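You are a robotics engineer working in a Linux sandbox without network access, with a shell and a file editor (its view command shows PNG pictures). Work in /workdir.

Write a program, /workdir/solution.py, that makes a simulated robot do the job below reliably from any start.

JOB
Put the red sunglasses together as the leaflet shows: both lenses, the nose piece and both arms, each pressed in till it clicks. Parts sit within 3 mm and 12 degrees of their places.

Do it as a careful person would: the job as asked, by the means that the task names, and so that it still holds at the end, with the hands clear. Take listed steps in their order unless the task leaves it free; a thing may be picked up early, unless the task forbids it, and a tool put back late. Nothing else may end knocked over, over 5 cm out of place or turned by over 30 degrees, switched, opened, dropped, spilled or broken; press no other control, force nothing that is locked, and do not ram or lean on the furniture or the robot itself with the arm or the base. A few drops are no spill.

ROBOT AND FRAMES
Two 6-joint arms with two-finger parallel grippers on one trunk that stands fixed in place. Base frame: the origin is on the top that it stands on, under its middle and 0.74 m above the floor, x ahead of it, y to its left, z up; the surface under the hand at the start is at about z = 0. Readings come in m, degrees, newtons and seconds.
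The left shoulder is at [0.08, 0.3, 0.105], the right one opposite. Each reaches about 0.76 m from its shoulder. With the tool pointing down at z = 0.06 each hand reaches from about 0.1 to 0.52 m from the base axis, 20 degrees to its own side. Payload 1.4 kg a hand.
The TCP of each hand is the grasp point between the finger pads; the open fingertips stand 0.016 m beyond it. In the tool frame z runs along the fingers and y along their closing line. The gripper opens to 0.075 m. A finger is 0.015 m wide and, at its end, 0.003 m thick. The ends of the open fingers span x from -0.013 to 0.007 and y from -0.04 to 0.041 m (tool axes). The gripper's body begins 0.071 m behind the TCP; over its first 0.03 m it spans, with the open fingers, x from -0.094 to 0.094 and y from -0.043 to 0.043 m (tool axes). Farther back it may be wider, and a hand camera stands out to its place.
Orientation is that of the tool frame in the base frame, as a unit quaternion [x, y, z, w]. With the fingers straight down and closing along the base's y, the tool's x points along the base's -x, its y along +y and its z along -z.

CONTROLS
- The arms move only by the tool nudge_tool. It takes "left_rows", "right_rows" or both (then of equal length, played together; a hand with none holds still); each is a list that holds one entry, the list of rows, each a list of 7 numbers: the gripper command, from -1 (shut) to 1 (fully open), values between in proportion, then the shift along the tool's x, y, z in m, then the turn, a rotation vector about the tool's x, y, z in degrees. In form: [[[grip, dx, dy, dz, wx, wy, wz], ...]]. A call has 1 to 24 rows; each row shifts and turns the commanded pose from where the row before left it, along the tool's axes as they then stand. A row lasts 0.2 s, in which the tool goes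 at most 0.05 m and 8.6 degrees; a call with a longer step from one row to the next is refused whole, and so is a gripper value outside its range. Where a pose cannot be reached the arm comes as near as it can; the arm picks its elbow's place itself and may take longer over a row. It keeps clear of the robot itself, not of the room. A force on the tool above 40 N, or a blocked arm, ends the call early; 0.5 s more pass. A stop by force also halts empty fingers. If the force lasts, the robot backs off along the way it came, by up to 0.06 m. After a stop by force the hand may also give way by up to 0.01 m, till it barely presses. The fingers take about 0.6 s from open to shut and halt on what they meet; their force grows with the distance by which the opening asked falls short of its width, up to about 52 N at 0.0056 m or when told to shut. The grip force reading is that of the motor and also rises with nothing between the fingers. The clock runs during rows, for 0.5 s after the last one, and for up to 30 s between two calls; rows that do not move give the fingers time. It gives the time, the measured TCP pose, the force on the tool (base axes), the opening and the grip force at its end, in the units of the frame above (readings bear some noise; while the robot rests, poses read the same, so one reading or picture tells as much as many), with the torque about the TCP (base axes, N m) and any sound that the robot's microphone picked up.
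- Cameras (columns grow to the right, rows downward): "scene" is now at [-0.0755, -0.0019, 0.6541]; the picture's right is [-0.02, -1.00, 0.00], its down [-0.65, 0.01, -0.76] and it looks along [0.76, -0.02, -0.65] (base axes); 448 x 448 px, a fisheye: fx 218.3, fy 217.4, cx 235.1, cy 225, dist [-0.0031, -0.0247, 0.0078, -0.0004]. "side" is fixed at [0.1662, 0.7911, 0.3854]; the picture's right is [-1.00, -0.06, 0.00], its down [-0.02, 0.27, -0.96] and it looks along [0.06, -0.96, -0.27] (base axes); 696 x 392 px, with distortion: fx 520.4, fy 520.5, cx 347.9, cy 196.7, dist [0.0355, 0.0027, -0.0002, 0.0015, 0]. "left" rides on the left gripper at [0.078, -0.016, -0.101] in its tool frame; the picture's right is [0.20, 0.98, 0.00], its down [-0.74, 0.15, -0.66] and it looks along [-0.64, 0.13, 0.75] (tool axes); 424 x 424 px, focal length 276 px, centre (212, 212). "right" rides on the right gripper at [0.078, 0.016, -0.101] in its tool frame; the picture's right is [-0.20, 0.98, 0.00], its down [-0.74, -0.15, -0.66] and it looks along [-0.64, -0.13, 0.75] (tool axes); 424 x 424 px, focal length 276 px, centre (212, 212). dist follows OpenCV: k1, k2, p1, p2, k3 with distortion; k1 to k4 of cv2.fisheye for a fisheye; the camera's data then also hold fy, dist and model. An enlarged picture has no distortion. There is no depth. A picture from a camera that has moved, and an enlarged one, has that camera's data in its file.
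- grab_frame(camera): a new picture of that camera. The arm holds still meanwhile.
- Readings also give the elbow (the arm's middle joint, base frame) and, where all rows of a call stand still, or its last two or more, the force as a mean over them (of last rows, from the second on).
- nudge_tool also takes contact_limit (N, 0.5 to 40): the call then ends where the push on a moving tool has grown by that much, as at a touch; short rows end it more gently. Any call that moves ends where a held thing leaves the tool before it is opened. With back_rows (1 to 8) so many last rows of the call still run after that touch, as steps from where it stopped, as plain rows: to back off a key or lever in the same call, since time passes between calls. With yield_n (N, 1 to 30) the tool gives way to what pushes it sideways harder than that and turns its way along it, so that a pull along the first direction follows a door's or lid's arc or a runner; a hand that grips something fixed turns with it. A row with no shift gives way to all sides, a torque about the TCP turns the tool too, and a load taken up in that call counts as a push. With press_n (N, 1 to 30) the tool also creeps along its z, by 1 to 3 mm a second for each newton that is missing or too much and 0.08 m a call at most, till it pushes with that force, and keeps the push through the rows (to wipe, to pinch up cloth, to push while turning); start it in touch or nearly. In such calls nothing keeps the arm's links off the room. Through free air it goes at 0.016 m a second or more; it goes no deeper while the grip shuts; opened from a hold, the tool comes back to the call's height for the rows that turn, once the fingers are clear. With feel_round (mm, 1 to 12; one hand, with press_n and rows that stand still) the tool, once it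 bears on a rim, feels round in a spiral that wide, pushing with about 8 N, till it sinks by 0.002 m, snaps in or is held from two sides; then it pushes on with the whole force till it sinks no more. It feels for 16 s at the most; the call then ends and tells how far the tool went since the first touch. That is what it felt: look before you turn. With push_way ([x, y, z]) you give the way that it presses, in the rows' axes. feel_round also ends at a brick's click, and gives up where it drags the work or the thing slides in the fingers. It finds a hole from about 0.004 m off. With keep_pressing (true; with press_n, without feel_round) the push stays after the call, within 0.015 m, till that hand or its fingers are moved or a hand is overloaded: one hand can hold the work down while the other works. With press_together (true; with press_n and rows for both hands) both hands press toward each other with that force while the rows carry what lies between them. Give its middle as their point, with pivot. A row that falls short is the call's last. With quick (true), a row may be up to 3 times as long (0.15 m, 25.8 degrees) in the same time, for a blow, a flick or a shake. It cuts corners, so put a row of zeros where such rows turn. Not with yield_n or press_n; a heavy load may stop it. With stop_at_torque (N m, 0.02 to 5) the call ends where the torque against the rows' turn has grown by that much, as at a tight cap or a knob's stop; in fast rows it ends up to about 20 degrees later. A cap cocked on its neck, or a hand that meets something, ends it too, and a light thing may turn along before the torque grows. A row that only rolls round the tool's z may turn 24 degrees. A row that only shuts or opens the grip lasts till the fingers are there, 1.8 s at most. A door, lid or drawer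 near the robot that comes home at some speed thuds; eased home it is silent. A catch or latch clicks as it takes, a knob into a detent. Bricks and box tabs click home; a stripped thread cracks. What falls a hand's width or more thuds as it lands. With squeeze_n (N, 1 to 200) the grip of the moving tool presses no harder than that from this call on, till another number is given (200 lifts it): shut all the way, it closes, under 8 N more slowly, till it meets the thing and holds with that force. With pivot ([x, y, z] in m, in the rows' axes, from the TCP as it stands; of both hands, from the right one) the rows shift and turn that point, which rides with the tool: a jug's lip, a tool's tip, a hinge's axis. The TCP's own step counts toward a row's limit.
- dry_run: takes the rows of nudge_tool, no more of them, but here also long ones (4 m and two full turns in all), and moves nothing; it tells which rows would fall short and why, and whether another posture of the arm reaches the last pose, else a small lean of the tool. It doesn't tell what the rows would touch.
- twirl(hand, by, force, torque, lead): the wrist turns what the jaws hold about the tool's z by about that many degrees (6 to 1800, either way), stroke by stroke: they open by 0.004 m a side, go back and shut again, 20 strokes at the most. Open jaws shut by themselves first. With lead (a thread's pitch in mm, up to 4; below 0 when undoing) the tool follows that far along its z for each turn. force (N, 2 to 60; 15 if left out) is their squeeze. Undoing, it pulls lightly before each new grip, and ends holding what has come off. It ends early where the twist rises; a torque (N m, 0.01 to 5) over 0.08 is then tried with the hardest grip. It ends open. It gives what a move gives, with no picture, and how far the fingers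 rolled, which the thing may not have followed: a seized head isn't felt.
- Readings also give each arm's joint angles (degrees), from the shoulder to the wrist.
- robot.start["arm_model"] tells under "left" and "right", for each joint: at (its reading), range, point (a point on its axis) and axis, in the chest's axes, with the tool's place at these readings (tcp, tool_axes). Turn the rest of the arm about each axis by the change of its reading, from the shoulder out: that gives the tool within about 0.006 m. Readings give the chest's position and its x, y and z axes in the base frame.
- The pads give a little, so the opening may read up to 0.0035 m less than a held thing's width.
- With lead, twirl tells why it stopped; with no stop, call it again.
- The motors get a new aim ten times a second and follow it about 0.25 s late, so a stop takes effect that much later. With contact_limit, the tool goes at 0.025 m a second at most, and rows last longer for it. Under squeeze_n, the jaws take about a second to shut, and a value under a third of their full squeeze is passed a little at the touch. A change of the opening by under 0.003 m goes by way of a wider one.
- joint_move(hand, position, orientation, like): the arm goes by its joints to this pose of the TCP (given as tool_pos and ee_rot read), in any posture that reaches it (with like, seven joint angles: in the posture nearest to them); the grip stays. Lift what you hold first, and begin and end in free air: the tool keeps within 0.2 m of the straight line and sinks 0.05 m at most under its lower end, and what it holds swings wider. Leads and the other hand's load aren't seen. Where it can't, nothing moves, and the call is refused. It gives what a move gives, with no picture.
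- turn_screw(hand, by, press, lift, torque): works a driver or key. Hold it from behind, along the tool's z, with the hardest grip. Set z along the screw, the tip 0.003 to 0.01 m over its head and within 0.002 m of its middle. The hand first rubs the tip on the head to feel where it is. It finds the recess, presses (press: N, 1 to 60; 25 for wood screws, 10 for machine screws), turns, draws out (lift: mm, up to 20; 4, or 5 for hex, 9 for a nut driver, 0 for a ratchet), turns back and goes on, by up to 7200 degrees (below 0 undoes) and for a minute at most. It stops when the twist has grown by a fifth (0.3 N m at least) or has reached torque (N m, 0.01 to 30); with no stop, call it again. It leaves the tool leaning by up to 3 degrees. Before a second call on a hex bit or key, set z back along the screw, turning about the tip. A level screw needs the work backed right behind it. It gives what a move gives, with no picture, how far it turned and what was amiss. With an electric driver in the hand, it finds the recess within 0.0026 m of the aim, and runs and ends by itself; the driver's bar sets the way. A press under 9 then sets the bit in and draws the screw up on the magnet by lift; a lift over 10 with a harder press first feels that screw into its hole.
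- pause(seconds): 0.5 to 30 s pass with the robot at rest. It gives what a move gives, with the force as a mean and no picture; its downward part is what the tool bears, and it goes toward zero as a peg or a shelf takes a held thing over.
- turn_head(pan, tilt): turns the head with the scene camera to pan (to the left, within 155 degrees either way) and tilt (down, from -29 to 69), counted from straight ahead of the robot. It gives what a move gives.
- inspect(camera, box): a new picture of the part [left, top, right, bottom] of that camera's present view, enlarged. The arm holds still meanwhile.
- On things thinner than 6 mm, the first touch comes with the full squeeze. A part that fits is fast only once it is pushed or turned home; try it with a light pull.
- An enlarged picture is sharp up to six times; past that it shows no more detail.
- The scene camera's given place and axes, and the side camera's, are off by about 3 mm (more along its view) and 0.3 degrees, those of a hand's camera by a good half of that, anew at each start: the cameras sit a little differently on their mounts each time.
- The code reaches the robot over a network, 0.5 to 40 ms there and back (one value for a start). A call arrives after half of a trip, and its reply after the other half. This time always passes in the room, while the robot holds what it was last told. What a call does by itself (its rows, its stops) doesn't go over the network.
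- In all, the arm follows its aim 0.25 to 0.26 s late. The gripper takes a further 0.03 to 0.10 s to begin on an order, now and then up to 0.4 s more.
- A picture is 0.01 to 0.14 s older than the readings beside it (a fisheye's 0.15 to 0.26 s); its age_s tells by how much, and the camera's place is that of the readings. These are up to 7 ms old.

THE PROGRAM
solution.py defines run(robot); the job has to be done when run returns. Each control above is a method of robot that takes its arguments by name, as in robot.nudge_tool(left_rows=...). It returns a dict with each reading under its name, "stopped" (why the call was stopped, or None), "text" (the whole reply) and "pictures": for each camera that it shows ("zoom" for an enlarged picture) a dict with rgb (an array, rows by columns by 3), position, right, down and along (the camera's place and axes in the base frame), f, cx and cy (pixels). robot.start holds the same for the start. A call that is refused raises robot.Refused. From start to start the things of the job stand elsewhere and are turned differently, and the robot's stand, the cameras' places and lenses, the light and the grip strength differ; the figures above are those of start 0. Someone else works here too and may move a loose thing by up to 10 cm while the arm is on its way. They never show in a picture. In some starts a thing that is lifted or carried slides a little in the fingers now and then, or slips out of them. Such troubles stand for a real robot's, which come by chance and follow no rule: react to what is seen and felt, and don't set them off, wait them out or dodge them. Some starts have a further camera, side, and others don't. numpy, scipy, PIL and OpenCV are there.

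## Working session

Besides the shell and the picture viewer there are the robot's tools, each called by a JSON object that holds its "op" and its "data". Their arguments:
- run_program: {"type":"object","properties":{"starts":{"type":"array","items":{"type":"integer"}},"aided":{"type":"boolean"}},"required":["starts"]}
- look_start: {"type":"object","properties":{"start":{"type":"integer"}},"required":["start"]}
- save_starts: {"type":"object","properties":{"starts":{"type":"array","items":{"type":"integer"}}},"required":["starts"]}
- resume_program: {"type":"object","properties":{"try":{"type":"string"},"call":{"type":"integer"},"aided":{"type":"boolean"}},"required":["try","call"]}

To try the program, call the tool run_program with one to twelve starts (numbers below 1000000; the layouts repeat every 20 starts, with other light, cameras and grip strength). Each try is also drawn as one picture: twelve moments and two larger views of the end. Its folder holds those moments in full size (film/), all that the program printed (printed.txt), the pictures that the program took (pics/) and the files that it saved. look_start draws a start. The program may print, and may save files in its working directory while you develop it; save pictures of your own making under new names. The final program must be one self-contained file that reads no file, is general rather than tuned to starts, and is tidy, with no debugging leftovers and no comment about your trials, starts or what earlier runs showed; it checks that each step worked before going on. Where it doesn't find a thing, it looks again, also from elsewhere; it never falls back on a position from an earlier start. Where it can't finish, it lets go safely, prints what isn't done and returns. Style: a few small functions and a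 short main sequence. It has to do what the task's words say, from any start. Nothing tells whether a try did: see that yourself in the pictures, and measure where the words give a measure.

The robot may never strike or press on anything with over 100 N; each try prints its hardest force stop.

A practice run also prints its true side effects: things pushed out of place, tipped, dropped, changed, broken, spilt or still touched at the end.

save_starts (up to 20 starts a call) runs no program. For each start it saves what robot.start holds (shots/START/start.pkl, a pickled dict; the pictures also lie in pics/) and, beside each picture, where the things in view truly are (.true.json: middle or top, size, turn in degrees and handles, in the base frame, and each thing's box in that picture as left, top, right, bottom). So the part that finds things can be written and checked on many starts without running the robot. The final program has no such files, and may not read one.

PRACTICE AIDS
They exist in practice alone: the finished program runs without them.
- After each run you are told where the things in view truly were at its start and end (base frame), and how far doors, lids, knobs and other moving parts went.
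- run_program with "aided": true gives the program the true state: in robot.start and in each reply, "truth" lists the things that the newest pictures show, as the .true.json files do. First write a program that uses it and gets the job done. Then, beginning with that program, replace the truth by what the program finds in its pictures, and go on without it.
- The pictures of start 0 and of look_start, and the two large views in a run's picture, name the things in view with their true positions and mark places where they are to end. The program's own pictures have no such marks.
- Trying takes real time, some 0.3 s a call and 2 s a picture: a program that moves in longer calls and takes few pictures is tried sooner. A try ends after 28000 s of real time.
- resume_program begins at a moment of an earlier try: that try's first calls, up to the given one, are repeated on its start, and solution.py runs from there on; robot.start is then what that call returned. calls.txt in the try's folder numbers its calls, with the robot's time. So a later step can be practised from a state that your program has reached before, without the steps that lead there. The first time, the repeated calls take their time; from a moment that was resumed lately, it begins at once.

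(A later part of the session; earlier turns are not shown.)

```bash
cd /workdir && cat src/i_bench.py src/e_hand.py
```

```text
POST = np.concatenate([np.insert(oval(r, r), 2, z, 1) * MM
                       for r, z in ((47, 0), (47, 12), (47, 24), (47, 38), (43, 58), (32, 76), (28, 96))])
BASE_PLATES = [brick(22, 96, 198 * side, 402 * side, 0, 15) for side in (1, -1)]


class Bench:
    """What is known of the work area: the board, the frame, the loose parts and the seats that they belong in."""

    def __init__(self, robot):
        self.robot, self.hands = robot, [Hand(robot, 'left'), Hand(robot, 'right')]
        self.board = self.half = self.frame = None
        self.fixtures, self.loose, self.hints, self.seated, self.empty = [], [], [], [], list(SEATS)
        self.misses, self.stuck = [], False

    def things(self):
        """Everything that rests on the bench."""
        return [self.frame] * (self.frame is not None) + self.seated + self.fixtures + self.loose

    def other(self, hand):
        return self.hands[hand is self.hands[0]]

    def floor(self, points, margin=4):
        """The height to stay above: the board, the bare table round it, and room for unknown things farther out."""
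        beyond = abs(place(inv(self.board), points)[..., :2]) - self.half
        outside = np.where((beyond[..., 1] > 0.07) | (points[..., 0] < -0.02), 0.06, 0)
        return np.where(beyond.max(-1) < margin * MM, BOARD_TOP, outside)

    def ground(self, points, margin=1.5, rims=RIM_HEIGHT):
        """The floor with the frame's rims on it."""
        return self.floor(points, 2.5 * margin) + rims * MM * in_rims(place(inv(self.frame.pose), points), margin)

    def bedded(self, view, kind, m):
        """This pose, moved along the line of sight till the thing rests on the ground, unless it seems to lie on something else."""
        points, drops = place(m, kind.points), np.arange(-10, 7, 0.5)
        ray = points.mean(0) - view.camera[:3, 3]
        steps = drops[:, None] * MM * ray / abs(ray[2])
        gaps = [(points + step)[:, 2] - self.ground(points + step, -1.5, 4.5) for step in steps]
        return pose(steps[np.argmin(np.minimum(abs(np.min(gaps, 1)) / MM, 1.5) + 0.1 * abs(drops))]) @ m

    def furniture(self):
        """Balls round the head's post, the arms' base plates and the leaflet, which leans away behind the board."""
        body = [balls_on(points, np.eye(4), 9) for points in (POST, *map(covered, BASE_PLATES))]
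        leaflet = np.array([(25 + 0.6 * z, y, z) for y in range(-320, 321, 20) for z in range(0, 270, 20)]) * MM
        return [*body, rod((0, 0, 0.1), (-0.15, 0, 0.45), 24), balls_on(leaflet, self.board @ pose((self.half[0], 0, 0)), 12)]

    def room(self, hand, width=None, skip=()):
        """The room round a hand as it is now or, given a width, round the empty hand with the other one gone."""
        skip = [*skip, *(thing for thing in self.seated if thing.kind is LENS)]
        balls = self.furniture() + [thing.balls for thing in self.things() if thing not in skip]
        if width is not None:
            return Room(hand.side, width, np.concatenate(balls), self.ground)
        other = self.other(hand)
        balls += [other.balls()] + ([carried(other).balls] if other.load else [])
        load = hand.load and place(hand.load.pose, corners(hand.load.shape))
        return Room(hand.side, hand.width, np.concatenate(balls), self.ground, load)

    def mask_robot(self, view, looker=None):
        for hand in self.hands:
            hand.mask_in(view, own=hand is looker, arm=looker is None)
        for points in (POST * [1.25, 1.25, 1], *BASE_PLATES):
            view.hide_hull(points)

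    def view(self, hand, picture, target=None):
        """A hand's picture, with the robot and whatever may be confused with the target masked out."""
        view = View(picture, hand.camera, hand.gain)
        self.mask_robot(view, hand)
        loads = [carried(each) for each in self.hands if each.load and each.load is not target]
        target = next((carried(each) for each in self.hands if target and each.load is target), target)
        for thing in self.things() + loads if target else []:
            nearer = thing.kind in (BLOCK, TEMPLE) and view.depth(thing.middle) < view.depth(target.middle)
            if thing is not target and (nearer or thing.kind in LOOKALIKES[target.kind] or thing.block is target):
                view.hide(thing.shape, thing.pose, 1.0)
        return view

    def survey(self):
        """Find everything afresh in the head's view."""
        self.robot.turn_head(pan=0, tilt=62)
        view = overview(self.robot)
        if self.board is None:
            self.board, self.half = find_board(view)
        self.mask_robot(view)
        frames = self.find(view, FRAME, 1, enough=0.55)
        if not frames:
            raise Trouble('the frame is not to be seen')
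        for thing in self.seated:
            thing.pose = frames[0].pose @ inv(self.frame.pose) @ thing.pose
        self.frame, self.loose, self.hints = frames[0], [], []
        if not self.fixtures:
            self.fixtures = self.find(view, BLOCK, 2)
            self.fixtures += [Thing(STAND, lens.pose) for lens in self.find(view, LENS, 2, height=STAND_HEIGHT)]
        self.gather(view)
        for thing in list(self.loose):
            if not thing.block and (thing.lies_on(self.frame) or np.ptp(self.floor(thing.points, 2))):
                self.loose.remove(thing)
                self.hints.insert(0, thing)
        self.hints += [hand.lost for hand in self.hands if hand.lost]

    def gather(self, view, close=False):
        """Add the loose parts that the view shows."""
        standing = [standing_arm(view, block) for block in self.fixtures if block.kind is BLOCK]
        self.loose += [arm for arm in standing if arm and not near(arm.middle, self.loose)][:self.missing(TEMPLE)]
        for kind in (LENS, NOSE, TEMPLE):
            for thing in self.things():
                if thing.kind is not STAND and (thing.kind is not FRAME or kind is TEMPLE):
                    view.hide(thing.shape, thing.pose, 1.5)
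            self.loose += self.find(view, kind, self.missing(kind), close)

    def missing(self, kind):
        known = self.loose + [hand.load for hand in self.hands if hand.load]
        return sum(seat.kind is kind for seat in self.empty) - sum(thing.kind is kind for thing in known)

    def find(self, view, kind, count, close=False, height=0, enough=0.75):
        """Up to so many things of this kind, the most convincing first. Doubtful places are kept as hints."""
        results, stands = [], [thing for thing in self.fixtures if thing.kind is STAND and kind is LENS]
        for spot in blobs(view, kind, BOARD_TOP + kind.rests[0][2, 3] + 8 * MM) if count > 0 else []:
            level = float(self.floor(spot, -kind.radius * close)) + (STAND_HEIGHT if near(spot, stands) else height) * MM
            if level < 0.05 and place(inv(self.board), spot)[0] < self.half[0] + 15 * MM:
                m, quality = recognise(view, kind, spot, level, close)
                m, quality = self.bedded(view, kind, m) if close else m, quality * view.share(place(m, kind.points))
                results += [(quality, Thing(kind, m, 1 + close))] if quality > 0.4 else []
        found = []
        for quality, thing in sorted(results, key=lambda result: -result[0]):
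            if len(found) < count and not near(thing.middle, found, 20):
                (found if quality > enough else self.hints).append(thing)
        return found


def near(point, things, mm=12):
    return [thing for thing in things if norm((thing.middle - point)[:2]) < mm * MM]


def carried(hand):
    """The hand's load, at its pose in the base frame."""
    return Thing(hand.load.kind, hand.pose @ hand.load.pose)


def hull(points):
    """A convex body: its corner points and its bounding planes."""
    body, axes = ConvexHull(points), np.r_[np.eye(3), -np.eye(3)]
    box = np.c_[axes, -(points @ axes.T).max(0)]
    return points[body.vertices], np.unique(np.round(np.r_[body.equations, box], 4), axis=0)


def brick(x0, x1, y0, y1, z0, z1):
    return np.array(list(itertools.product((x0, x1), (y0, y1), (z0, z1)))) * MM


def hand_bodies(side, width):
    """Convex bodies round the fingers, the rail, the motor and the camera, in the tool frame."""
    bodies, half = [], width / 2
    for s in (-1, 1):
        levels = [brick(x0, 8, s * half, s * (half + thick), z, z)
                  for x0, thick, z in ((-8, 3, 16), (-33, 9, -14), (-66, 23, -45), (-92, 25, -52), (-92, 25, -75))]
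        bodies += [np.concatenate(levels[i:i + 2]) for i in range(4)]
    motor = corners([solid([(oval(31, 31, count=12), z) for z in (-190, -80)], shift(-43))])
    camera = brick(68, 102, -17 * side - 17, -17 * side + 17, -126, -88)
    stalk = brick(-20, 80, -17 * side - 7, 7 * side, -125, -106)
    return bodies + [brick(-94, 10, -44, 44, -105, -58), motor, camera, stalk]


def covered(points, spacing=10):
    """Points all over the convex body round these, about so many millimetres apart."""
    weights = np.array([(a, b, 16 - a - b) for a in range(17) for b in range(17 - a)]) / 16
    return thinned((weights @ points[ConvexHull(points).simplices]).reshape(-1, 3), spacing)


def thinned(points, spacing):
    return points[np.unique(np.round(points / MM / spacing), axis=0, return_index=True)[1]]


def rod(a, b, radius, step=8):
    """Balls (x, y, z, radius) along a line; radius and step in millimetres."""
    count = int(norm(np.subtract(b, a)) / MM / step) + 2
    return np.c_[np.linspace(a, b, count), np.full(count, radius * MM)]


def balls_on(points, m, radius=1.0):
    return np.c_[place(m, points), np.full(len(points), radius * MM)]


class Room:
    """What a hand must keep clear of: balls round the things, and the surface underneath."""

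    def __init__(self, side, width, balls, floor, load=None):
        self.side, self.balls, self.floor = side, balls, floor
        bodies = [hull(points) for points in hand_bodies(side, width) + ([] if load is None else [load])]
        self.points = np.concatenate([points for points, _ in bodies])
        self.planes = np.concatenate([planes for _, planes in bodies])
        self.firsts = np.cumsum([0] + [len(planes) for _, planes in bodies[:-1]])
        self.low, self.high = self.points.min(0), self.points.max(0)

    def gap(self, tool):
        """The distance from the hand to the nearest thing, in millimetres, up to 35."""
        centres, radii = place(inv(tool), self.balls[:, :3]), self.balls[:, 3:]
        near = (np.maximum(self.low - centres, centres - self.high) < radii + 35 * MM).all(1)
        depths = self.planes[:, :3] @ centres[near].T + self.planes[:, 3:]
        return (np.maximum.reduceat(depths, self.firsts) - radii[near].T).min(initial=35 * MM) / MM

    def height(self, tool):
        points = place(tool, self.points)
        return (points[:, 2] - self.floor(points)).min() / MM

    def free(self, tool):
        return min(self.gap(tool), self.height(tool))


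class Hand:
    """One arm. Its true pose is the reading, amended by what its camera has shown of the joints' and the survey's errors."""

    def __init__(self, robot, name):
        self.robot, self.name, self.side = robot, name, 1 if name == 'left' else -1
        self.reply, self.grip, self.heard = robot.start, 1.0, ''
        self.picture, self.gain = robot.start['pictures'][name], 1
        self.load = self.hold = self.origin = self.lost = None
        self.chance = np.random.default_rng(0)
        self.errors, self.certainty = np.zeros(9), np.diag(1 / np.array([1.4, 0.7, 0.7, 2.2, 1.4, 1.8, 4, 4, 1]) ** 2)
        self.correction, self.evidence = np.eye(4), None
        self.home = np.minimum(joints(self.side, self.reading), HIGHEST - 6)
        self.mount = inv(self.reading) @ camera_pose(self.picture)

    @property
    def reading(self):
        rotation = Rotation.from_quat(self.reply[self.name + '_ee_rot']).as_matrix()
        return pose(self.reply[self.name + '_tool_pos'], rotation)

    @property
    def pose(self):
        return self.correction @ self.model(joints(self.side, self.reading), self.errors)

    @property
    def width(self):
        return self.reply[self.name + '_width'] / MM

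    @property
    def camera(self):
        return self.pose @ self.mount

    def model(self, q, errors):
        return shift(*errors[6:]) @ links(self.side, q + errors[:6])[3]

    def angles(self, tool):
        """The joint readings with which the tool truly has this pose."""
        return joints(self.side, inv(self.correction @ shift(*self.errors[6:])) @ tool) - self.errors[:6]

    def correct(self, error, point, turned=False):
        """Take it that the hand truly is where this transform would move it, as seen at a point."""
        self.correction = error @ self.correction
        weights = np.repeat([1, 1.3 * turned], 3) / max(1, norm(point - self.camera[:3, 3]) / 0.17) ** 2
        self.evidence = joints(self.side, self.reading), self.pose, point, weights

    def learn(self):
        """Before leaving a place, turn the correction made there into knowledge of the lasting errors."""
        if self.evidence:
            q, true, point, weights = self.evidence
            tools = [self.model(q, self.errors + step) for step in np.eye(10, 9, -1) / 100]
            misfits = np.array([offset(pose(point), tool @ inv(true) @ pose(point)) for tool in tools]) * weights / UNITS
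            slope = (misfits[1:] - misfits[0]) * 100
            self.certainty += slope @ slope.T
            self.errors = self.errors - np.linalg.solve(self.certainty, slope @ misfits[0])
        self.correction, self.evidence = np.eye(4), None

    def reaches(self, tool, spare=0.0):
        q = self.angles(tool)
        if (q < LOWEST + spare).any() or (q > HIGHEST - spare).any():
            return False
        shoulder, elbow, _, _ = links(self.side, q)
        own_arm = np.r_[rod(shoulder[:3, 3], elbow[:3, 3], 0, 20), rod(shoulder[:3, 3], (-0.1, 0.3 * self.side, 0), 0, 20)]
        bulges = place(tool, np.array([[85, -17 * self.side, -107], [-25, 0, -80], [-43, 0, -160]]) * MM)
        return (norm(own_arm[:, None, :3] - bulges, axis=2) / MM > np.array([64, 127, 152]) + spare).all()

    def row(self, a, b):
        step = offset(a, b)
        return [self.grip, *step[:3].tolist(), *np.degrees(step[3:]).tolist()]

    def may_go(self, tool):
        """Whether the robot itself holds this pose to be clear of its body."""
        row = self.row(self.reading, links(self.side, self.angles(tool))[3])
        return 'no clear posture' not in self.robot.dry_run(**{self.name + '_rows': [[row]]})['text']

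    def play(self, rows, **options):
        for i in range(0, len(rows), 24):
            self.reply = self.robot.nudge_tool(**{self.name + '_rows': [rows[i:i + 24]]}, **options)
            self.heard += ' '.join(line for line in self.reply['text'].splitlines() if line.startswith('heard'))
            emptied = 'left the tool' in str(self.reply['stopped'])
            if self.load and (emptied or self.width < self.hold.width - 4):
                kind, self.load = self.load.kind, None
                self.lost = Thing(kind, pose((*self.pose[:2, 3], BOARD_TOP)) @ kind.rests[0])
                raise Trouble(f'the {kind.name} slipped out')
            short = any(float(metres) > 8 * MM for metres in re.findall(r'short by ([\d.]+) m', self.reply['text']))
            if short or (self.reply['stopped'] and not emptied):
                raise Trouble(f'the {self.name} hand was stopped')

    def trace(self, path):
        """Go through these true poses, one a row."""
        aims = [self.reading] + [links(self.side, self.angles(tool))[3] for tool in path]
        self.play([self.row(a, b) for a, b in zip(aims, aims[1:])])

    def move(self, goal, mm):
        """Go straight to a pose, by this many millimetres a row."""
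        self.trace(between(self.pose, goal, mm, 7))

    def settle(self, goal, mm, within=0.6):
        for _ in range(4):
            self.move(goal, mm)
            distance, angle = apart(self.pose, goal)
            if distance < within and angle < 1:
                return
        if distance > 5:
            raise Trouble(f'the {self.name} hand fell short')

    def rise(self, mm):
        self.settle(raised(self.pose, mm), 4, within=3)

    def jaws(self, width, **options):
        """Open or shut to a width in millimetres."""
        self.grip = float(np.clip(width / 37.5 - 1, -1, 1))
        self.play([[self.grip, 0, 0, 0, 0, 0, 0]] * 3, **options)

    def press(self, force):
        """Creep straight down till the push reaches this force."""
        self.play([[self.grip, 0, 0, 0, 0, 0, 0]] * 8, press_n=force, push_way=(-self.pose[2, :3]).tolist())

    def look(self, points, margin=5):
        """A picture from this hand's camera, enlarged round the points."""
        picture = enlarge(self.robot, self.name, View(self.picture, self.camera), points, margin)
        self.gain = colour_gain(picture, self.gain)
        return picture

    def limbs(self):
        """Rows of balls along the upper arm, the forearm and the wrist."""
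        shoulder, elbow, wrist, _ = (m[:3, 3] for m in links(self.side, joints(self.side, self.pose)))
        bend = wrist - WRIST_LINK * MM * self.pose[:3, 2]
        chain = [shoulder * [0.75, 1, 0], shoulder, elbow, bend, wrist]
        return [rod(a, b, radius, 20) for a, b, radius in zip(chain, chain[1:], (55, 45, 45, 60))]

    def balls(self):
        """Balls round the arm, with the berth that the robot keeps between its arms."""
        skin = np.concatenate([covered(points, 16) for points in hand_bodies(self.side, self.width)])
        return np.concatenate([balls_on(skin, self.pose, 26), *self.limbs()])

    def mask_in(self, view, own=False, arm=False):
        view.hide(finger_shape(self.width, whole=True), self.pose)
        bodies = hand_bodies(self.side, self.width)
        for points in [bodies[3], *bodies[7:9 if own else None]]:
            view.hide_hull(place(self.pose, points))
        for balls in self.limbs()[:None if arm else 1]:
            view.hide_hull(np.concatenate([ball[:3] + np.r_[np.eye(3), -np.eye(3)] * ball[3] for ball in balls]))

    def find_mount(self):
        """The camera sits a little off its nominal place: measure that by the open fingertips."""
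        fingers = finger_shape(self.width)
        view = View(self.look(place(self.pose, corners(fingers))), self.camera)
        seen, _ = fit(fingers, darkness, self.pose, [view], (5, 5, 5, 0.01, 0.01, 0.01), (4, 3, 2, 1, 0.7, 0.7))
        self.mount = inv(seen) @ view.camera


def enlarge(robot, name, view, points, margin):
    """An enlarged picture of what lies round the points in a camera's whole view; margin in millimetres."""
    at = view.pixels(points)
    low, high = np.clip([at.min(0), at.max(0)], 0, view.size)
    distance = norm(points.mean(0) - view.camera[:3, 3])
    half = np.clip((high - low).max() / 2 + margin * MM / distance * view.f, view.size.max() / 12, view.size.min() / 2)
    middle = np.clip((low + high) / 2, half, view.size - half)
    box = [int(round(value)) for value in (*(middle - half), *(middle + half))]
    return robot.inspect(camera=name, box=box)['pictures']['zoom']
```

```bash
cd /workdir && cp -r src src_047 && cat src/j_plan.py src/f_route.py && cat runs/047_start178/log.txt | head -30; ls runs/047_start178 | head -20
```

```text
# ---------------------------------------------------------------- planning

LIFT = {LENS: 25, NOSE: 25, TEMPLE: 37}
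Plan = namedtuple('Plan', 'hand grip skew stop')


def aim(bench, at, grip):
    """The tool's pose for this grip on a part at this pose, and by how many millimetres the ground keeps it higher."""
    tool = at @ grip.pose
    tips = place(tool, np.concatenate([brick(-7.5, 7.5, -half, half, 16, 16) for half in (grip.width / 2, grip.opening / 2 + 3)]))
    higher = max(0, (bench.ground(tips) - tips[:, 2]).max() / MM)
    return raised(tool, higher), higher


def ways(bench, at, grips, skip, lift, leaving=False):
    """The hands and grips that can take or leave a part at this pose, each with a mark for its clearance."""
    marks, grips = {}, [grip for grip in grips if (at @ (grip.roll if leaving else np.eye(4)) @ grip.pose)[2, 2] < -0.4]
    for hand, opening in itertools.product(bench.hands, {grip.opening for grip in grips}):
        room = bench.room(hand, opening, skip)
        for grip in (grip for grip in grips if grip.opening == opening):
            tool, higher = aim(bench, at @ grip.roll if leaving else at, grip)
            tools = [raised(tool, lift * share) for share in (0, 0.5, 1)]
            if higher < grip.give and room.height(tool) > -1 and all(hand.reaches(tool, 3) for tool in tools):
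                gap = min(map(room.gap, tools))
                if gap > 2:
                    marks[hand, grip] = -60 / min(gap, 20) - 4 * higher - 30 * norm(at[:2, 3] - [0.06, 0.3 * hand.side])
    return marks


def free_spots(bench, thing):
    """Poses in which to set a part down, on a clear patch of the board to either side of the frame."""
    others = np.concatenate([other.points for other in bench.things() if other is not thing])[::5, :2]

    def appeal(spot):
        return min(norm(others - spot[:2, 3], axis=1).min() / MM, thing.kind.radius + 50) - 0.15 * apart(spot, bench.frame.pose)[0]

    patches = [max((bench.board @ shift(x, y * side) for x in range(-120, 121, 20) for y in range(20, 241, 20)), key=appeal)
               for side in (1, -1)]
    rests = thing.kind.rests[:1 if thing.pose[2, 2] > 0.5 else None]
    return [patch @ turn('z', yaw) @ rest for rest in rests for patch in patches for yaw in range(0, 360, 30)]


def spans_lens(lens, grip, tool):
    """Whether the pads reach down to both edges of a lens, which may lean."""
    return span(place(lens.pose, corners(lens.shape)), tool) > grip.width - 2


def first_grips(bench, thing):
    """The ways to take a part as it lies, as (mark, hand and grip, skew). One that has missed it twice is left out."""
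    grips, takes = GRIPS[thing.kind], []
    level = thing.kind is LENS or (thing.pose[2, 2] > 0 and not thing.leans)
    for skew in {skew for grip in grips for skew in grip.skews if level or not skew}:
        at, some = thing.as_gripped @ turn('z', skew), [grip for grip in grips if skew in grip.skews]
        for way, mark in ways(bench, at, some, [thing], LIFT[thing.kind]).items():
            _, grip = way
            misses = len(near(thing.middle, [missed for how, missed in bench.misses if how[:3] == (*way, skew)]))
            if misses < 2 and (thing.kind is not LENS or spans_lens(thing, grip, aim(bench, at, grip)[0])):
                takes.append((mark - grip.price - 5 * bool(skew) - 30 * misses, way, skew))
    return takes


def plan(bench, thing, seat):
    """How to take a part for its seat; stop is where to set it down first, if no one grip will do."""
    kind, grips, takes, stops = thing.kind, GRIPS[thing.kind], first_grips(bench, thing), None
    low = [thing, bench.frame] + [other for other in bench.seated if other.kind is NOSE]
    mouth = bench.frame.pose @ seat.pose @ shift(z=seat.entry)
    finals = ways(bench, mouth, [grip for grip in grips if grip.final], low, seat.clear[2])
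    onward = {way: (mark, None) for way, mark in finals.items()}
    for _ in range(5 if takes else 0):
        options = [(mark + onward[way][0], Plan(*way, skew, onward[way][1])) for mark, way, skew in takes if way in onward]
        if options and (stops or not (kind is LENS and thing.leans)):
            return max(options, key=lambda option: option[0])[1]
        stops = stops or [(spot, *(ways(bench, spot, grips, [thing], LIFT[kind], leaving) for leaving in (True, False)))
                          for spot in free_spots(bench, thing)]
        onward = farther_back(onward, stops)
    raise Trouble(f'no way to take the {seat.name}')


def farther_back(onward, stops):
    """The grips that lead on to these by one more stop on the board."""
    more = {}
    for spot, leaves, takes in stops:
        rest = [takes[way] + onward[way][0] - way[1].price for way in takes if way in onward]
        for way, mark in leaves.items() if rest else []:
            if way not in more or mark + max(rest) > more[way][0]:
                more[way] = mark + max(rest), spot
    return more


def viewpoints(hand, room, points, margin, across, steep):
    """Poses that give the hand's camera the points in plain sight, the best first.

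    across: a camera to differ from; steep: the weight given to a view from above."""
    target, options = points.mean(0), []
    balls = room.balls[(room.balls[:, 2] > target[2] + 8 * MM) & (norm(room.balls[:, None, :3] - points, axis=2).min(1) > 6 * MM)]
    line = -hand.mount[:3, 3] / norm(hand.mount[:3, 3])
    for bearing, tilt, distance, drop in itertools.product(range(0, 360, 15), (-25, -10, 10), (80, 130, 190, 260, 320), (0, 40)):
        tool = pose(target) @ turn('yz', tilt, bearing) @ DOWN @ shift(*-distance * line) @ shift(z=drop)
        if hand.reaches(tool, 5) and room.free(tool) > margin:
            eye = (tool @ hand.mount)[:3, 3]
            mark = in_sight(eye, points, balls) - distance / 1500 - apart(hand.pose, tool)[0] / 2000
            mark += steep * (eye - target)[2] / norm(eye - target)
            if across is not None:
                mark += norm(np.cross(eye - target, across - target)) / norm(eye - target) / norm(across - target)
            options.append((mark, tool))
    return [tool for _, tool in sorted(options, key=lambda option: -option[0])]


def in_sight(eye, points, balls):
    """The share of the points that no ball hides from the eye."""
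    rays, towards = points - eye, balls[:, :3] - eye
    along = np.clip(towards @ rays.T / (rays ** 2).sum(1), 0, 1)
    misses = norm(towards[:, None] - along[..., None] * rays, axis=2) - balls[:, 3:]
    return np.mean(misses.min(0, initial=1) > 2 * MM)


def plan_route(hand, goal, room, margin):
    """Poses to pass through on straight lines that stay in reach and clear of everything."""
    start = hand.pose
    ends = [(end, room.gap(end), room.height(end)) for end in (start, goal)]

    def allowed(tool):
        away = [0.3 * apart(end, tool)[0] - 1.5 for end, _, _ in ends]
        gap = min(margin, *(end[1] + more for end, more in zip(ends, away)))
        height = min(margin, *(end[2] + more for end, more in zip(ends, away)))
        return room.gap(tool) > gap and room.height(tool) > height and (hand.reaches(tool, -1.5 * (away[1] < 6)) or away[0] < 3)

    def is_open(a, b):
        return all(allowed(tool) for tool in between(a, b, 9, 4)[::-1])

    if is_open(start, goal):
        return [goal]
    nodes, known, chance = [start, goal], {}, hand.chance
    first, last = joints(hand.side, start), joints(hand.side, goal)
    nodes += [tool for tool in (shift(z=up) @ end for end in (start, goal) for up in (30, 60)) if allowed(tool)]
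    for spread in (0.7, 1.0, 1.5, 2.0):
        for _ in range(120):
            q = first + (last - first) * chance.uniform(-0.1, 1.1) + spread * chance.normal(0, [12, 14, 14, 16, 4, 25])
            tool = links(hand.side, q)[3]
            if tool[2, 3] < 0.28 and tool[0, 3] < 0.47 and hand.reaches(tool, 2) and allowed(tool):
                nodes.append(tool)
        marks = np.array([place(tool, np.eye(4, 3) * 0.1).ravel() for tool in nodes])
        cost = norm(marks[:, None] - marks, axis=2) + 0.05
        for _ in range(150):
            for edge in (edge for edge, fine in known.items() if not fine):
                cost[edge] = 0
            before = dijkstra(cost, indices=0, return_predecessors=True)[1]
            path = [1]
            while before[path[0]] >= 0:
                path.insert(0, before[path[0]])
            if path[0] != 0:
                break
            for edge in zip(path, path[1:]):
                if edge not in known:
                    known[edge] = is_open(nodes[edge[0]], nodes[edge[1]])
                if not known[edge]:
                    break
            else:
                return [nodes[i] for i in path[1:]]
    raise Trouble(f'no clear way for the {hand.name} hand')


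def follow(hand, route):
    for tool in route:
        hand.settle(tool, 25, within=4)


def travel(hand, goal, room):
    if max(apart(hand.pose, goal)) > 4:
        hand.learn()
        follow(hand, plan_route(hand, goal, room, 14))
[8] survey frame [275. -28.   8.] 0; arm [ 355. -168.   12.] -0; arm [355. 113.  12.] 1; lens [243. 122.  22.] -0; lens [ 244. -178.   22.] 1; nose piece [84. 77.  0.] -156 hints []
[13 t12] go_and_watch left [281.8  12.2  82.3] [179.7 -10.1  60.4]
   001_frame l q0.53 [10.57 17.27 -3.24] [0.3 0.5 0.8]
Setback: the frame is not where it was.
[14 t12] back_off 
[25] survey frame [275. -28.   8.] 0; arm [ 355. -168.   12.] -0; arm [355. 113.  12.] 1; lens [243. 122.  22.] -0; lens [ 244. -178.   22.] 1; nose piece [84. 77.  0.] -156 hints []
[29 t30] go_and_watch left [283.5  11.2  80.6] [-179.8  -10.5   60.3]
   002_frame l q0.54 [ 8.91 16.49 -2.34] [0.7 0.6 0.8]
Setback: the frame is not where it was.
[30 t30] back_off 
[42] survey frame [275. -28.   8.] 0; arm [ 355. -168.   12.] -0; arm [355. 113.  12.] 1; lens [243. 122.  22.] 0; lens [ 244. -178.   22.] 1; nose piece [84. 77.  0.] -154 hints []
[46 t49] go_and_watch left [285.9  12.8  79.8] [179.7 -10.2  60.2]
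   003_frame l q0.55 [10.26 16.46 -2.99] [0.8 0.2 1. ]
[55 t65] go_and_watch right [ 284.3 -124.7  100.2] [180.    9.3 -74.5]
   005_frame r q0.88 [ 0.12 -9.76 -3.62] [-1.5  0.7  0.6]
[56 t65] fit_part  left lens
[56 t65] plan left grip 1 skew 0 at [243.3 122.1  22. ] [-0.   0.   0.1] stop False
[56 t65] hover 
   007_thing l q0.98 [ 4.04 -0.38 -1.32] [ 1.2  0.2 -0.4]
   008_thing l q0.92 [-1.02 -1.32  0.3 ] [0.3 0.8 0.4]
   009_thing l q0.92 [-0.16 -0.34 -0.28] [-0.1  0.1 -0.1]
   010_thing l q0.89 [-0.02 -0.05 -0.03] [0.1 0.2 0.1]
[86 t94] take w 38.0 held [ 0.26 -0.57  0.79] [-0.1 -0.1 -0. ]
   011_frame l q0.96 [-4.77 -0.01  0.83] [2.  0.4 0.2]
   013_frame l q0.97 [-0.03  0.18  0.05] [0.1 0.1 0. ]
   015_load l q0.91 [-0.08 -0.42  0.09] [ 0.7  0.5 -1.3]
[89 t96] sight_load True err [ 5.95  1.73 31.1 ] [-1.4 -0.5 -1.5] held [ 0.18 -0.98  0.87] [ 0.7  0.4 -1.3]
   017_load l q0.79 [-0.   -0.07  0.06] [ 0.   0.  -0.1]
[91 t99] sight_load True err [-2.58  0.52  6.79] [ 0.1  0.6 -0.3] held [ 0.18 -1.06  0.93] [ 0.7  0.4 -1.4]
   019_load l q0.77 [ 0.02 -0.02  0.04] [-0.   0.  -0.1]
001_frame.jpg
002_frame.jpg
003_frame.jpg
005_frame.jpg
007_thing.jpg
008_thing.jpg
009_thing.jpg
010_thing.jpg
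011_frame.jpg
013_frame.jpg
015_load.jpg
017_load.jpg
019_load.jpg
020_frame.jpg
022_thing.jpg
023_thing.jpg
024_thing.jpg
025_thing.jpg
026_frame.jpg
028_frame.jpg
```

View /workdir/runs/047_start178/001_frame.jpg

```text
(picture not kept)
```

```bash
cd /workdir && cat src/c_sight.py && cat dev.py
```

```text
# ---------------------------------------------------------------- fitting shapes to pictures

def warmth(rgb):
    return (rgb[..., 0] - rgb[..., 1]) / (rgb[..., 0] + rgb[..., 1] + 10)


def redness(rgb):
    return np.clip(warmth(rgb), -0.15, 0.4) / 0.35


def woodiness(rgb):
    return np.clip(warmth(rgb), -0.15, 0.1) / 0.2


def brownness(rgb):
    return -np.minimum(abs(warmth(rgb) - 0.06), 0.2) / 0.13


def blueness(rgb):
    return np.clip((rgb[..., 2] + 3) / (rgb[..., :2].max(-1) + 3) - 0.75, -0.05, 0.3) / 0.2


def shade(rgb):
    return np.log(np.percentile(rgb[..., 1], 70) / (rgb[..., 1] + 1))


def greyness(rgb):
    """Bluer than the board and the table, or colourless and in shade."""
    colourless = np.clip((0.11 - abs(warmth(rgb))) / 0.06, 0, 1)
    return np.minimum(blueness(rgb) + colourless * np.clip(2 * shade(rgb) - 1.1, 0, 1), 1.3)


def red_or_black(rgb):
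    return np.maximum(redness(rgb), np.clip(2 * shade(rgb) - 1.7, -1, 1.1))


def darkness(rgb):
    return -rgb[..., 1] / 60


def is_green(rgb, by):
    return rgb[..., 1] > by * rgb[..., ::2].max(-1)


def colour_gain(picture, fallback):
    """Channel gains that undo the colour cast, judged by the green board if enough of it shows."""
    rgb = picture['rgb'][::3, ::3].astype(np.float32)
    board = rgb[is_green(rgb, 1.08)]
    return fallback if board.size < 0.15 * rgb.size else [0.75, 1, 0.73] / np.median(board / board[:, 1:2], axis=0)


def camera_pose(picture):
    axes = Rotation.from_matrix(np.c_[picture['right'], picture['down'], picture['along']])
    return pose(picture['position'], axes.as_matrix())


class View:
    """A picture and the pose that it was taken from."""

    def __init__(self, picture, camera=None, gain=1):
        self.picture, self.gain = picture, gain
        self.rgb = cv2.GaussianBlur((picture['rgb'] * gain).astype(np.float32), (0, 0), 0.8)
        self.camera = camera_pose(picture) if camera is None else camera
        self.f, self.centre = picture['f'], np.array([picture['cx'], picture['cy']]) - 0.5
        self.size = np.array(self.rgb.shape[1::-1])
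        self.hidden = np.zeros(self.rgb.shape[:2], bool)

    def crop(self, point, radius):
        """The part of the view within so many millimetres of a point."""
        half = radius * self.scale(pose(point))
        (u0, v0), (u1, v1) = np.clip(self.pixels(point) + [[-half], [half]], [[0, 0], [8, 8]], self.size - [[8], [0]]).astype(int)
        picture = dict(self.picture, rgb=self.picture['rgb'][v0:v1, u0:u1], cx=self.picture['cx'] - u0, cy=self.picture['cy'] - v0)
        part = View(picture, self.camera, self.gain)
        part.hidden = self.hidden[v0:v1, u0:u1]
        return part

    def pixels(self, points):
        local = (points - self.camera[:3, 3]) @ self.camera[:3, :3]
        flat = local[..., :2] / np.maximum(local[..., 2:], MM)
        if self.picture.get('model') == 'fisheye':
            radius = norm(flat, axis=-1, keepdims=True) + 1e-9
            angle = np.arctan(radius)
            flat = flat / radius * angle * np.polyval([*self.picture['dist'][::-1], 1], angle ** 2)
        return flat * self.f + self.centre

    def on_level(self, pixels, z):
        """The points at height z that an undistorted picture shows at these pixels."""
        rays = np.insert((pixels - self.centre) / self.f, 2, 1, axis=-1) @ self.camera[:3, :3].T
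        return self.camera[:3, 3] + rays * (z - self.camera[2, 3]) / rays[..., 2:]

    def share(self, points):
        """How fully a thing, given by its points, shows: less at the picture's edge, and less if seen from low down."""
        ray = self.camera[:3, 3] - points.mean(0)
        return np.mean((abs(self.pixels(points) / self.size - 0.5) < 0.5).all(1)) * min(1, 2.2 * ray[2] / norm(ray))

    def depth(self, points):
        return (points - self.camera[:3, 3]) @ self.camera[:3, 2]

    def scale(self, m):
        """Pixels per millimetre at this pose."""
        return self.f * MM / max(self.depth(m[:3, 3]), 20 * MM)

    def draw(self, shape, m):
        """The shape's mask, and the pairs of model points where its surface turns out of sight."""
        mask, folds = np.zeros(self.hidden.shape, np.uint8), []
        for grid in shape:
            here = self.pixels(place(m, grid))
            beside = np.roll(here, -1, 1)
            a, b = beside[1:] - here[:-1], here[1:] - beside[:-1]
            front = a[..., 0] * b[..., 1] < a[..., 1] * b[..., 0]
            quads = np.stack([here[:-1], beside[:-1], beside[1:], here[1:]], 2)[front]
            for quad in np.round(np.clip(quads, -1e4, 1e4) * 16).astype(np.int32):
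                cv2.fillConvexPoly(mask, quad, 1, shift=4)
            for axis, ends in enumerate((np.roll(grid, -1, 1)[:-1], grid[1:])):
                fold = front != np.roll(front, 1, axis)
                folds.append(np.stack([grid[:-1][fold], ends[fold]], 1))
        return mask, np.concatenate(folds)

    def hide(self, shape, m, margin=0.7):
        """Ignore what this shape covers, with a margin in millimetres."""
        if self.depth(place(m, corners(shape))).min() > 10 * MM:
            size = 2 * int(margin * self.scale(m) + 1.5) + 1
            self.hidden |= cv2.dilate(self.draw(shape, m)[0], np.ones((size, size))) > 0

    def hide_hull(self, points):
        mask, points = np.zeros(self.hidden.shape, np.uint8), points[self.depth(points) > 10 * MM]
        if len(points) > 2:
            self.hidden |= cv2.fillConvexPoly(mask, cv2.convexHull(np.clip(self.pixels(points), -1e4, 1e4).astype(np.int32)), 1) > 0

    def outline(self, shape, m, spacing=2.5):
        """Model points on the visible outline, and its outward normals in the picture."""
        mask, folds = self.draw(shape, m)
        along = np.diff(self.pixels(place(m, folds)), axis=1)[:, 0]
        length = np.minimum(norm(along, axis=1), 2000)
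        total = np.cumsum(length)
        marks = np.arange(spacing / 2, length.sum(), spacing)
        k = np.searchsorted(total, marks)
        points = folds[k, 1] + (folds[k, 0] - folds[k, 1]) * ((total[k] - marks) / length[k])[:, None]
        normals = along[k, ::-1] * [1, -1] / norm(along[k], axis=1, keepdims=True)
        at = self.pixels(place(m, points))
        ahead, behind = (sample(mask, at + d * normals, 0) for d in (1.8, -1.8))
        normals[ahead > 0] *= -1
        keep = (ahead != behind) & (at > 3).all(1) & (at < self.size - 4).all(1) & ~sample(self.hidden, at, 0)
        return points[keep], normals[keep]


def sample(image, pixels, order=1):
    return map_coordinates(image, [pixels[..., 1], pixels[..., 0]], order=order, mode='nearest')


def find_edges(view, colour, at, normals, reach):
    """How far along each normal the colour ends, in pixels, and whether it clearly does."""
    steps = np.arange(-reach - 2, reach + 2.01, 0.5)
    profile = sample(colour, at[:, None] + steps[:, None] * normals[:, None])
    fall, steps = profile[:, :-6] - profile[:, 6:], steps[3:-3]
    peaks = (fall[:, 1:-1] >= fall[:, :-2]) & (fall[:, 1:-1] > fall[:, 2:])
    k = np.argmax(peaks * np.minimum(fall[:, 1:-1], 0.8) * np.exp(-(steps[1:-1] / reach) ** 2), 1)
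    rows = np.arange(len(at))
    a, b, c = (fall[rows, k + i] for i in range(3))
    distance = steps[k + 1] + np.clip(0.25 * (a - c) / np.minimum(a - 2 * b + c, -1e-6), -0.5, 0.5)
    return distance, peaks[rows, k] & (b > 0.2) & ~sample(view.hidden, at + distance[:, None] * normals, 0)


def fit(shape, tint, guess, views, doubt, reaches=(3, 2, 1.2, 0.7, 0.4, 0.4), start=None, axes=None):
    """Refine a pose by the outline. Returns it, and the share of the outline that the pictures bear out.

    doubt: how far the guess may be off (mm, degrees) along and about the axes, by default the base's through its middle."""
    axes = pose(place(guess, corners(shape).mean(0))) if axes is None else axes
    inner, colours = inv(axes) @ guess, [tint(view.rgb) for view in views]
    shape, m = moved(shape, inner), axes if start is None else start @ inv(inner)
    stiffness = 1 / (doubt * UNITS) ** 2
    for reach in reaches:
        matches = []
        for view, colour in zip(views, colours):
            points, normals = view.outline(shape, m)
            at, pixels = view.pixels(place(m, points)), max(2.5, reach * view.scale(m))
            distance, found = find_edges(view, colour, at, normals, pixels)
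            matches.append((view, points, normals, at + distance[:, None] * normals, found, pixels))
        for _ in range(3):
            lhs, rhs, agree = np.diag(stiffness), -stiffness * offset(axes, m), []
            for view, points, normals, edges, found, pixels in matches:
                gaps = [((view.pixels(place(m @ twist(step), points)) - edges) * normals).sum(1)
                        for step in np.eye(7, 6, -1) * 1e-5]
                slope = (np.array(gaps[1:]) - gaps[0]) / 1e-5
                weight = found / (1 + (gaps[0] / (pixels / 4)) ** 2) / pixels ** 2
                lhs, rhs = lhs + slope * weight @ slope.T, rhs - slope * weight @ gaps[0]
                agree.append(found & (abs(gaps[0]) < 0.5 * pixels))
            m = m @ twist(np.linalg.solve(lhs, rhs))
    agree = np.concatenate(agree)
    return m @ inner, agree.sum() / max(len(agree), 40)


def slide(shape, tint, guesses, views, reach, axes=None):
    """Move each guess to where its outline best meets the colour's edges. Returns the poses, the most convincing first.

    They move by up to reach millimetres along two axes, by default across the view."""
    middle, count = place(guesses[0], corners(shape).mean(0)), 2j * int(reach * views[0].scale(guesses[0]) + 1) + 1j
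    grid = np.moveaxis(np.mgrid[-1:1:count, -1:1:count], 0, -1)
    steps = reach * MM * grid @ (views[0].camera[:3, :2] if axes is None else axes).T
    votes, voters = np.zeros((len(guesses), *grid.shape[:2])), np.full(len(guesses), 10)
    for view in views:
        shifts, blur = view.pixels(middle + steps) - view.pixels(middle), max(1.0, 0.6 * view.scale(guesses[0]))
        span = int(abs(shifts).max()) + 1
        slopes = np.stack(np.gradient(cv2.GaussianBlur(tint(view.rgb), (0, 0), blur))[::-1], -1) * ~view.hidden[..., None] * blur
        slopes = np.pad(slopes / np.hypot(norm(slopes, axis=-1, keepdims=True), 0.15), ((span,), (span,), (0,)))
        for i, guess in enumerate(guesses):
            points, normals = view.outline(shape, guess, 4)
            tally = np.zeros((2 * span + 1, 2 * span + 1))
            for (u, v), normal in zip(np.round(view.pixels(place(guess, points))).astype(int), normals.astype(np.float32)):
                tally -= slopes[v:v + 2 * span + 1, u:u + 2 * span + 1] @ normal
            votes[i] += sample(tally, shifts + span)
            voters[i] += len(points)
    votes = (votes / voters[:, None, None] - 0.02 * (grid ** 2).sum(-1)).reshape(len(guesses), -1)
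    return [pose(steps.reshape(-1, 3)[votes[i].argmax()]) @ guesses[i] for i in np.argsort(-votes.max(1))]
"""Development wrapper: runs core with tracing."""
import sys,time,traceback
sys.path.insert(0,'/workdir')
import core
from dbg import *
S=dict(n=0,robot=None,calls=0,t=0)
_fit=core.fit
def fit(shape,tint,guess,views,doubt,*a,**k):
    m,q=_fit(shape,tint,guess,views,doubt,*a,**k); who=sys._getframe(1)
    name=who.f_code.co_name
    if name=='recognise' and who.f_locals.get('close'): S['close']=views
    if name=='refined' and sys._getframe(2).f_code.co_name=='find_in_jaws': name='sight_load'; who=sys._getframe(3)
    if name.startswith(('sight','check')):
        S['n']+=1; h=who.f_locals.get('hand'); tag=f"{S['n']:03d}_{name[6:]}"
        if name!='sight_frame' or q<.75 or doubt[0]>4: print(f"   {tag} {h.name[0]} q{q:.2f}",off(guess,m))
        if name!='sight_frame' or q<.75 or doubt[0]>4:
            ims=[]
            for v in views:
                im=overlay(v,[(shape,m)],1); im[v.hidden]=im[v.hidden]*.75+[0,0,50]; ims.append(im)
            cv2.imwrite(tag+'.jpg',np.hstack(ims)[...,::-1])
        if name=='sight_thing' and shape is NOSE.shape: pickle.dump((views[0].picture,views[0].camera,views[0].gain,np.packbits(views[0].hidden),guess,m,q,doubt),open(tag+'.pkl','wb'))
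    return m,q
core.fit=fit
_rec=core.recognise
def recognise(view,kind,spot,level,close):
    m,q=_rec(view,kind,spot,level,close)
    if close:
        S['n']+=1; tag=f"{S['n']:03d}_close"; print(f"   {tag} {kind.name} q{q:.2f} {fmt(m)}"); cv2.imwrite(tag+'.jpg',overlay(view,[(kind.shape,m)],1)[...,::-1])
    return m,q
core.recognise=recognise
def trace(name,after=None):
    f=getattr(core,name)
    def g(*a,**k):
        h=next((x for x in a if isinstance(x,Hand)),None)
        if not after: print(f"[{S['calls']} t{S['t']:.0f}] {name}",h.name if h else '',*[x.name for x in a if isinstance(x,Seat)])
        r=f(*a,**k)
        if after: print(f"[{S['calls']} t{S['t']:.0f}] {name}",after(r,h,a))
        return r
    setattr(core,name,g)
for n in ('fit_part','set_down','back_off','hover'): trace(n)
_take=core.take
def take_(b,thing,how):
    try: _take(b,thing,how)
    except Trouble: print(f'   take failed: width {how.hand.width:.1f} want {how.grip.width:.1f}'); raise
take_.__name__='take'; core.take=take_
trace('plan',lambda p,h,a:f"{p.hand.name} grip {GRIPS[a[1].kind].index(p.grip)} skew {p.skew} at {fmt(a[1].pose)} stop {p.stop is not None and fmt(p.stop)}")
trace('look_closely',lambda r,h,a:'; '.join(f"{t.kind.name} {fmt(t.pose)}" for t in a[0].loose if not t.block))
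trace('take',lambda r,h,a:f"w {a[2].hand.width:.1f} held {off(inv(a[2].hand.hold.pose),a[2].hand.load.pose)}")
trace('go_and_watch',lambda r,h,a:f"{h.name} {fmt(h.pose)}")
trace('clicks',lambda r,h,a:f"{a[1]} {r} {h.heard} F {h.reply[h.name+'_ft_force']} {fmt(h.pose)}")
def seen(r,h,a):
    b=a[0]; return f'{r} err '+off(b.frame.pose@b.empty[0].pose,carried(h).pose)+' held '+off(inv(h.hold.pose),h.load.pose)
trace('sight_load',seen)
_may=Hand.may_go
def may(h,t):
    r=_may(h,t)
    if not r: print('   REFUSED',h.name,fmt(t))
    return r
Hand.may_go=may
_route=core.plan_route
def route(hand,goal,room,margin):
    try: return _route(hand,goal,room,margin)
    except Trouble:
        print('   no route',hand.name,fmt(hand.pose),'->',fmt(goal),'gap',round(room.gap(hand.pose)),round(room.gap(goal)),'height',round(room.height(hand.pose)),'reach',hand.reaches(hand.pose),hand.reaches(goal),np.round(hand.angles(hand.pose)))
        dump('noroute'); raise
core.plan_route=route
def dump(name,**extra):
    b=S['bench']; d=dict(board=b.board,half=b.half,lists={k:[(t.kind.name,t.pose,t.lean,b.fixtures.index(t.block) if t.block else None) for t in v] for k,v in dict(frame=[b.frame],fixtures=b.fixtures,loose=b.loose,seated=b.seated,hints=b.hints).items()},empty=[s.name for s in b.empty],
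        hands=[{k:v for k,v in vars(h).items() if k not in ('robot','load','hold','origin','reply','lost')}|dict(reply={k:v for k,v in h.reply.items() if k!='pictures'},load=h.load and (h.load.kind.name,h.load.pose)) for h in b.hands])
    pickle.dump(d|dict(extra=extra),open(name+'.pkl','wb'))
def undump(path):
    d=pickle.load(open(path,'rb')); K={k.name:k for k in (FRAME,BLOCK,STAND,LENS,NOSE,TEMPLE)}; b=Bench.__new__(Bench); b.board,b.half,b.misses,b.stuck=d['board'],d['half'],[],False
    for k,v in d['lists'].items(): setattr(b,k,[Thing(K[n],p,l,None if i is None else b.fixtures[i]) for n,p,l,i in v])
    b.extra=d.get('extra'); b.frame=b.frame[0]; b.empty=[s for s in SEATS if s.name in d['empty']]; b.hands=[]
    for v in d['hands']:
        h=Hand.__new__(Hand); vars(h).update(v); h.lost=None; h.load=h.load and Thing(K[h.load[0]],h.load[1]); b.hands.append(h)
    return b
_view=Bench.view; PICS={}
def view_(b,h,p,t=None): PICS[h.name]=p; return _view(b,h,p,t)
Bench.view=view_
_sl=core.sight_load
def sl(b,h,reach,*a):
    before=h.load.pose; r=_sl(b,h,reach,*a); dump(f"load_{h.load.kind.name[:4]}_{S['n']:03d}",pics=dict(PICS),hand=h.name,before=before,hold=h.hold.pose,reach=reach); return r
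core.sight_load=sl
_plan=core.plan
def plan_(b,t,s):
    try: return _plan(b,t,s)
    except Trouble: dump('noplan'); raise
core.plan=plan_
_survey=Bench.survey
def survey(b):
    S['bench']=b; _survey(b); print(f"[{S['calls']}] survey",'; '.join(f"{t.kind.name} {np.round(t.pose[:3,3]*1000)} {heading(t.pose):.0f}" for t in [b.frame]+b.loose),'hints',[(t.kind.name,np.round(t.middle*1000)) for t in b.hints])
Bench.survey=survey
_correct=Hand.correct; LOG=[]
def correct(h,e,*a,**k):
    _correct(h,e,*a,**k); fr=sys._getframe(1); LOG.append((h.side,h.reading,h.pose,fr.f_code.co_name,fr.f_locals.get('quality'),fr.f_locals.get('reach'),h.mount,getattr(fr.f_locals.get('thing'),'kind',FRAME).name))
Hand.correct=correct
class Spy:
    def __init__(s,r): s.r=r; s.start=r.start; s.Refused=r.Refused
    def __getattr__(s,n):
        f=getattr(s.r,n)
        def g(**k):
            r=f(**k); S['calls']+=1; S['t']=r.get('t',S['t'])
            extra=[l for l in r['text'].split('\n') if l.startswith('heard') or 'out of reach' in l]
            if r.get('stopped') or extra: print(f"[{S['calls']}] !!",n,r.get('stopped'),extra,r.get('left_ft_force'),r.get('right_ft_force'))
            return r
        return g
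def run(robot):
    t=time.process_time()
    try: core.run(Spy(robot))
    except Exception: print(traceback.format_exc()[-900:])
    pickle.dump(LOG,open('sync.pkl','wb'))
    print('calls',S['calls'],'t',S['t'],'cpu',round(time.process_time()-t))
def dropping(seats,least,most,stop=True,tilt=0,seed=0,up=(0,15)):
    """practice only: let one part fall once, least..most mm short of its seat"""
    def go(robot):
        rng=np.random.default_rng(int(robot.start['pictures']['scene']['rgb'].sum())+seed)
        name=seats[rng.integers(len(seats))]; todo=[name]; f,tk=core.fit_part,core.take
        def fp(b,s):
            f(b,s)
            if s.name==name and stop: print('All five: stopping after',name); b.empty.clear()
        def take(b,thing,how):
            tk(b,thing,how); seat=b.empty[0]; h=how.hand
            if seat.name in todo and how.stop is None:
                todo.clear(); goal=b.frame.pose@seat.pose; d=(thing.middle-goal[:3,3])*[1,1,0]
                d=d/norm(d)*rng.uniform(least,most)+rng.normal(0,5,3)*[1,1,0]
                at=shift(*d)@shift(z=seat.clear[2]+rng.uniform(*up))@goal@turn('zxy',rng.normal(0,8),*rng.uniform(-tilt,tilt+1e-6,2))
                core.travel(h,at@inv(h.load.pose),b.room(h)); print('DROPPED',name,off(goal,carried(h).pose))
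                h.lost=Thing(h.load.kind,pose((*h.pose[:2,3],BOARD_TOP))@h.load.kind.rests[0]); h.load=None; h.jaws(h.width+10); h.jaws(0); raise Trouble('practice drop')
        core.fit_part,core.take=fp,take; quiet(robot)
    return go
def quiet(robot):
    import contextlib,io
    with open('log.txt','w',buffering=1) as f, contextlib.redirect_stdout(f): run(robot)
    L=open('log.txt').read().split('\n')
    print('\n'.join([l[:110] for l in L if l.startswith(('Setback','Not fit','calls','DROPPED')) and 'practice' not in l or 'Error' in l or 'Trouble:' in l][-7:]))
```

```bash
cd /workdir && python3 -c "
import cv2,numpy as np
a=[cv2.imread(f'runs/047_start178/00{i}_frame.jpg')[0:340,110:350] for i in (1,3)]
cv2.imwrite('view/a.png',cv2.resize(np.hstack(a),None,fx=2.6,fy=2.6,interpolation=cv2.INTER_CUBIC))
"; cat /tmp/q.py; grep -h "_frame . q0\.[0-6]" runs/04[1-7]_*/log.txt runs/036*/log.txt runs/040*/log.txt | head -40
```

```text
import glob,re,numpy as np,collections
Q=collections.defaultdict(list)
for f in sorted(glob.glob('runs/036*/log.txt')+glob.glob('runs/04[014]*/log.txt')):
    seat=None; q=None
    for l in open(f):
        if 'fit_part' in l: seat=l.split('fit_part')[1].strip().split()[-1]
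        m=re.search(r'_(load|thing|frame) \w q([\d.]+)',l)
        if m and m[1]=='load': q=max(q or 0,float(m[2]))
        elif m: Q[seat if m[1]=='thing' else '',m[1]].append((float(m[2]),f[5:-8]))
        if 'sight_load' in l: Q[seat,'load'].append((q,f[5:-8])); q=None
for k,v in Q.items():
    print(k,len(v),np.percentile([x[0] for x in v],[1,5,25,50]).round(2),sorted(v)[:7])
   024_frame r q0.69 [-3.5   0.94  0.5 ] [-0.4  0.8  0.3]
   003_frame r q0.58 [ 14.01 -21.11  -3.91] [-0.3 -0.1 -0.8]
   004_frame r q0.64 [ 0.56 -1.43  2.86] [-0.7  0.2  0.4]
   027_frame r q0.69 [-0.14  0.1  -0.65] [-0.2  0.1  0.2]
   001_frame l q0.51 [ 9.96 17.58 -3.93] [0.3 0.4 0.6]
   002_frame l q0.55 [ 8.75 16.   -2.76] [0.9 0.4 0.7]
   001_frame l q0.53 [10.57 17.27 -3.24] [0.3 0.5 0.8]
   002_frame l q0.54 [ 8.91 16.49 -2.34] [0.7 0.6 0.8]
   003_frame l q0.55 [10.26 16.46 -2.99] [0.8 0.2 1. ]
   001_frame l q0.59 [13.5  23.31 -1.28] [0.3 0.1 1.5]
   003_frame r q0.64 [  3.86 -20.4  -11.78] [-2.1 -0.1 -0.8]
   004_frame r q0.64 [-0.01 -0.    0.06] [-0.1  0.  -0. ]
   001_frame l q0.56 [ 7.59 20.62 -1.46] [0.3 0.2 0.7]
```

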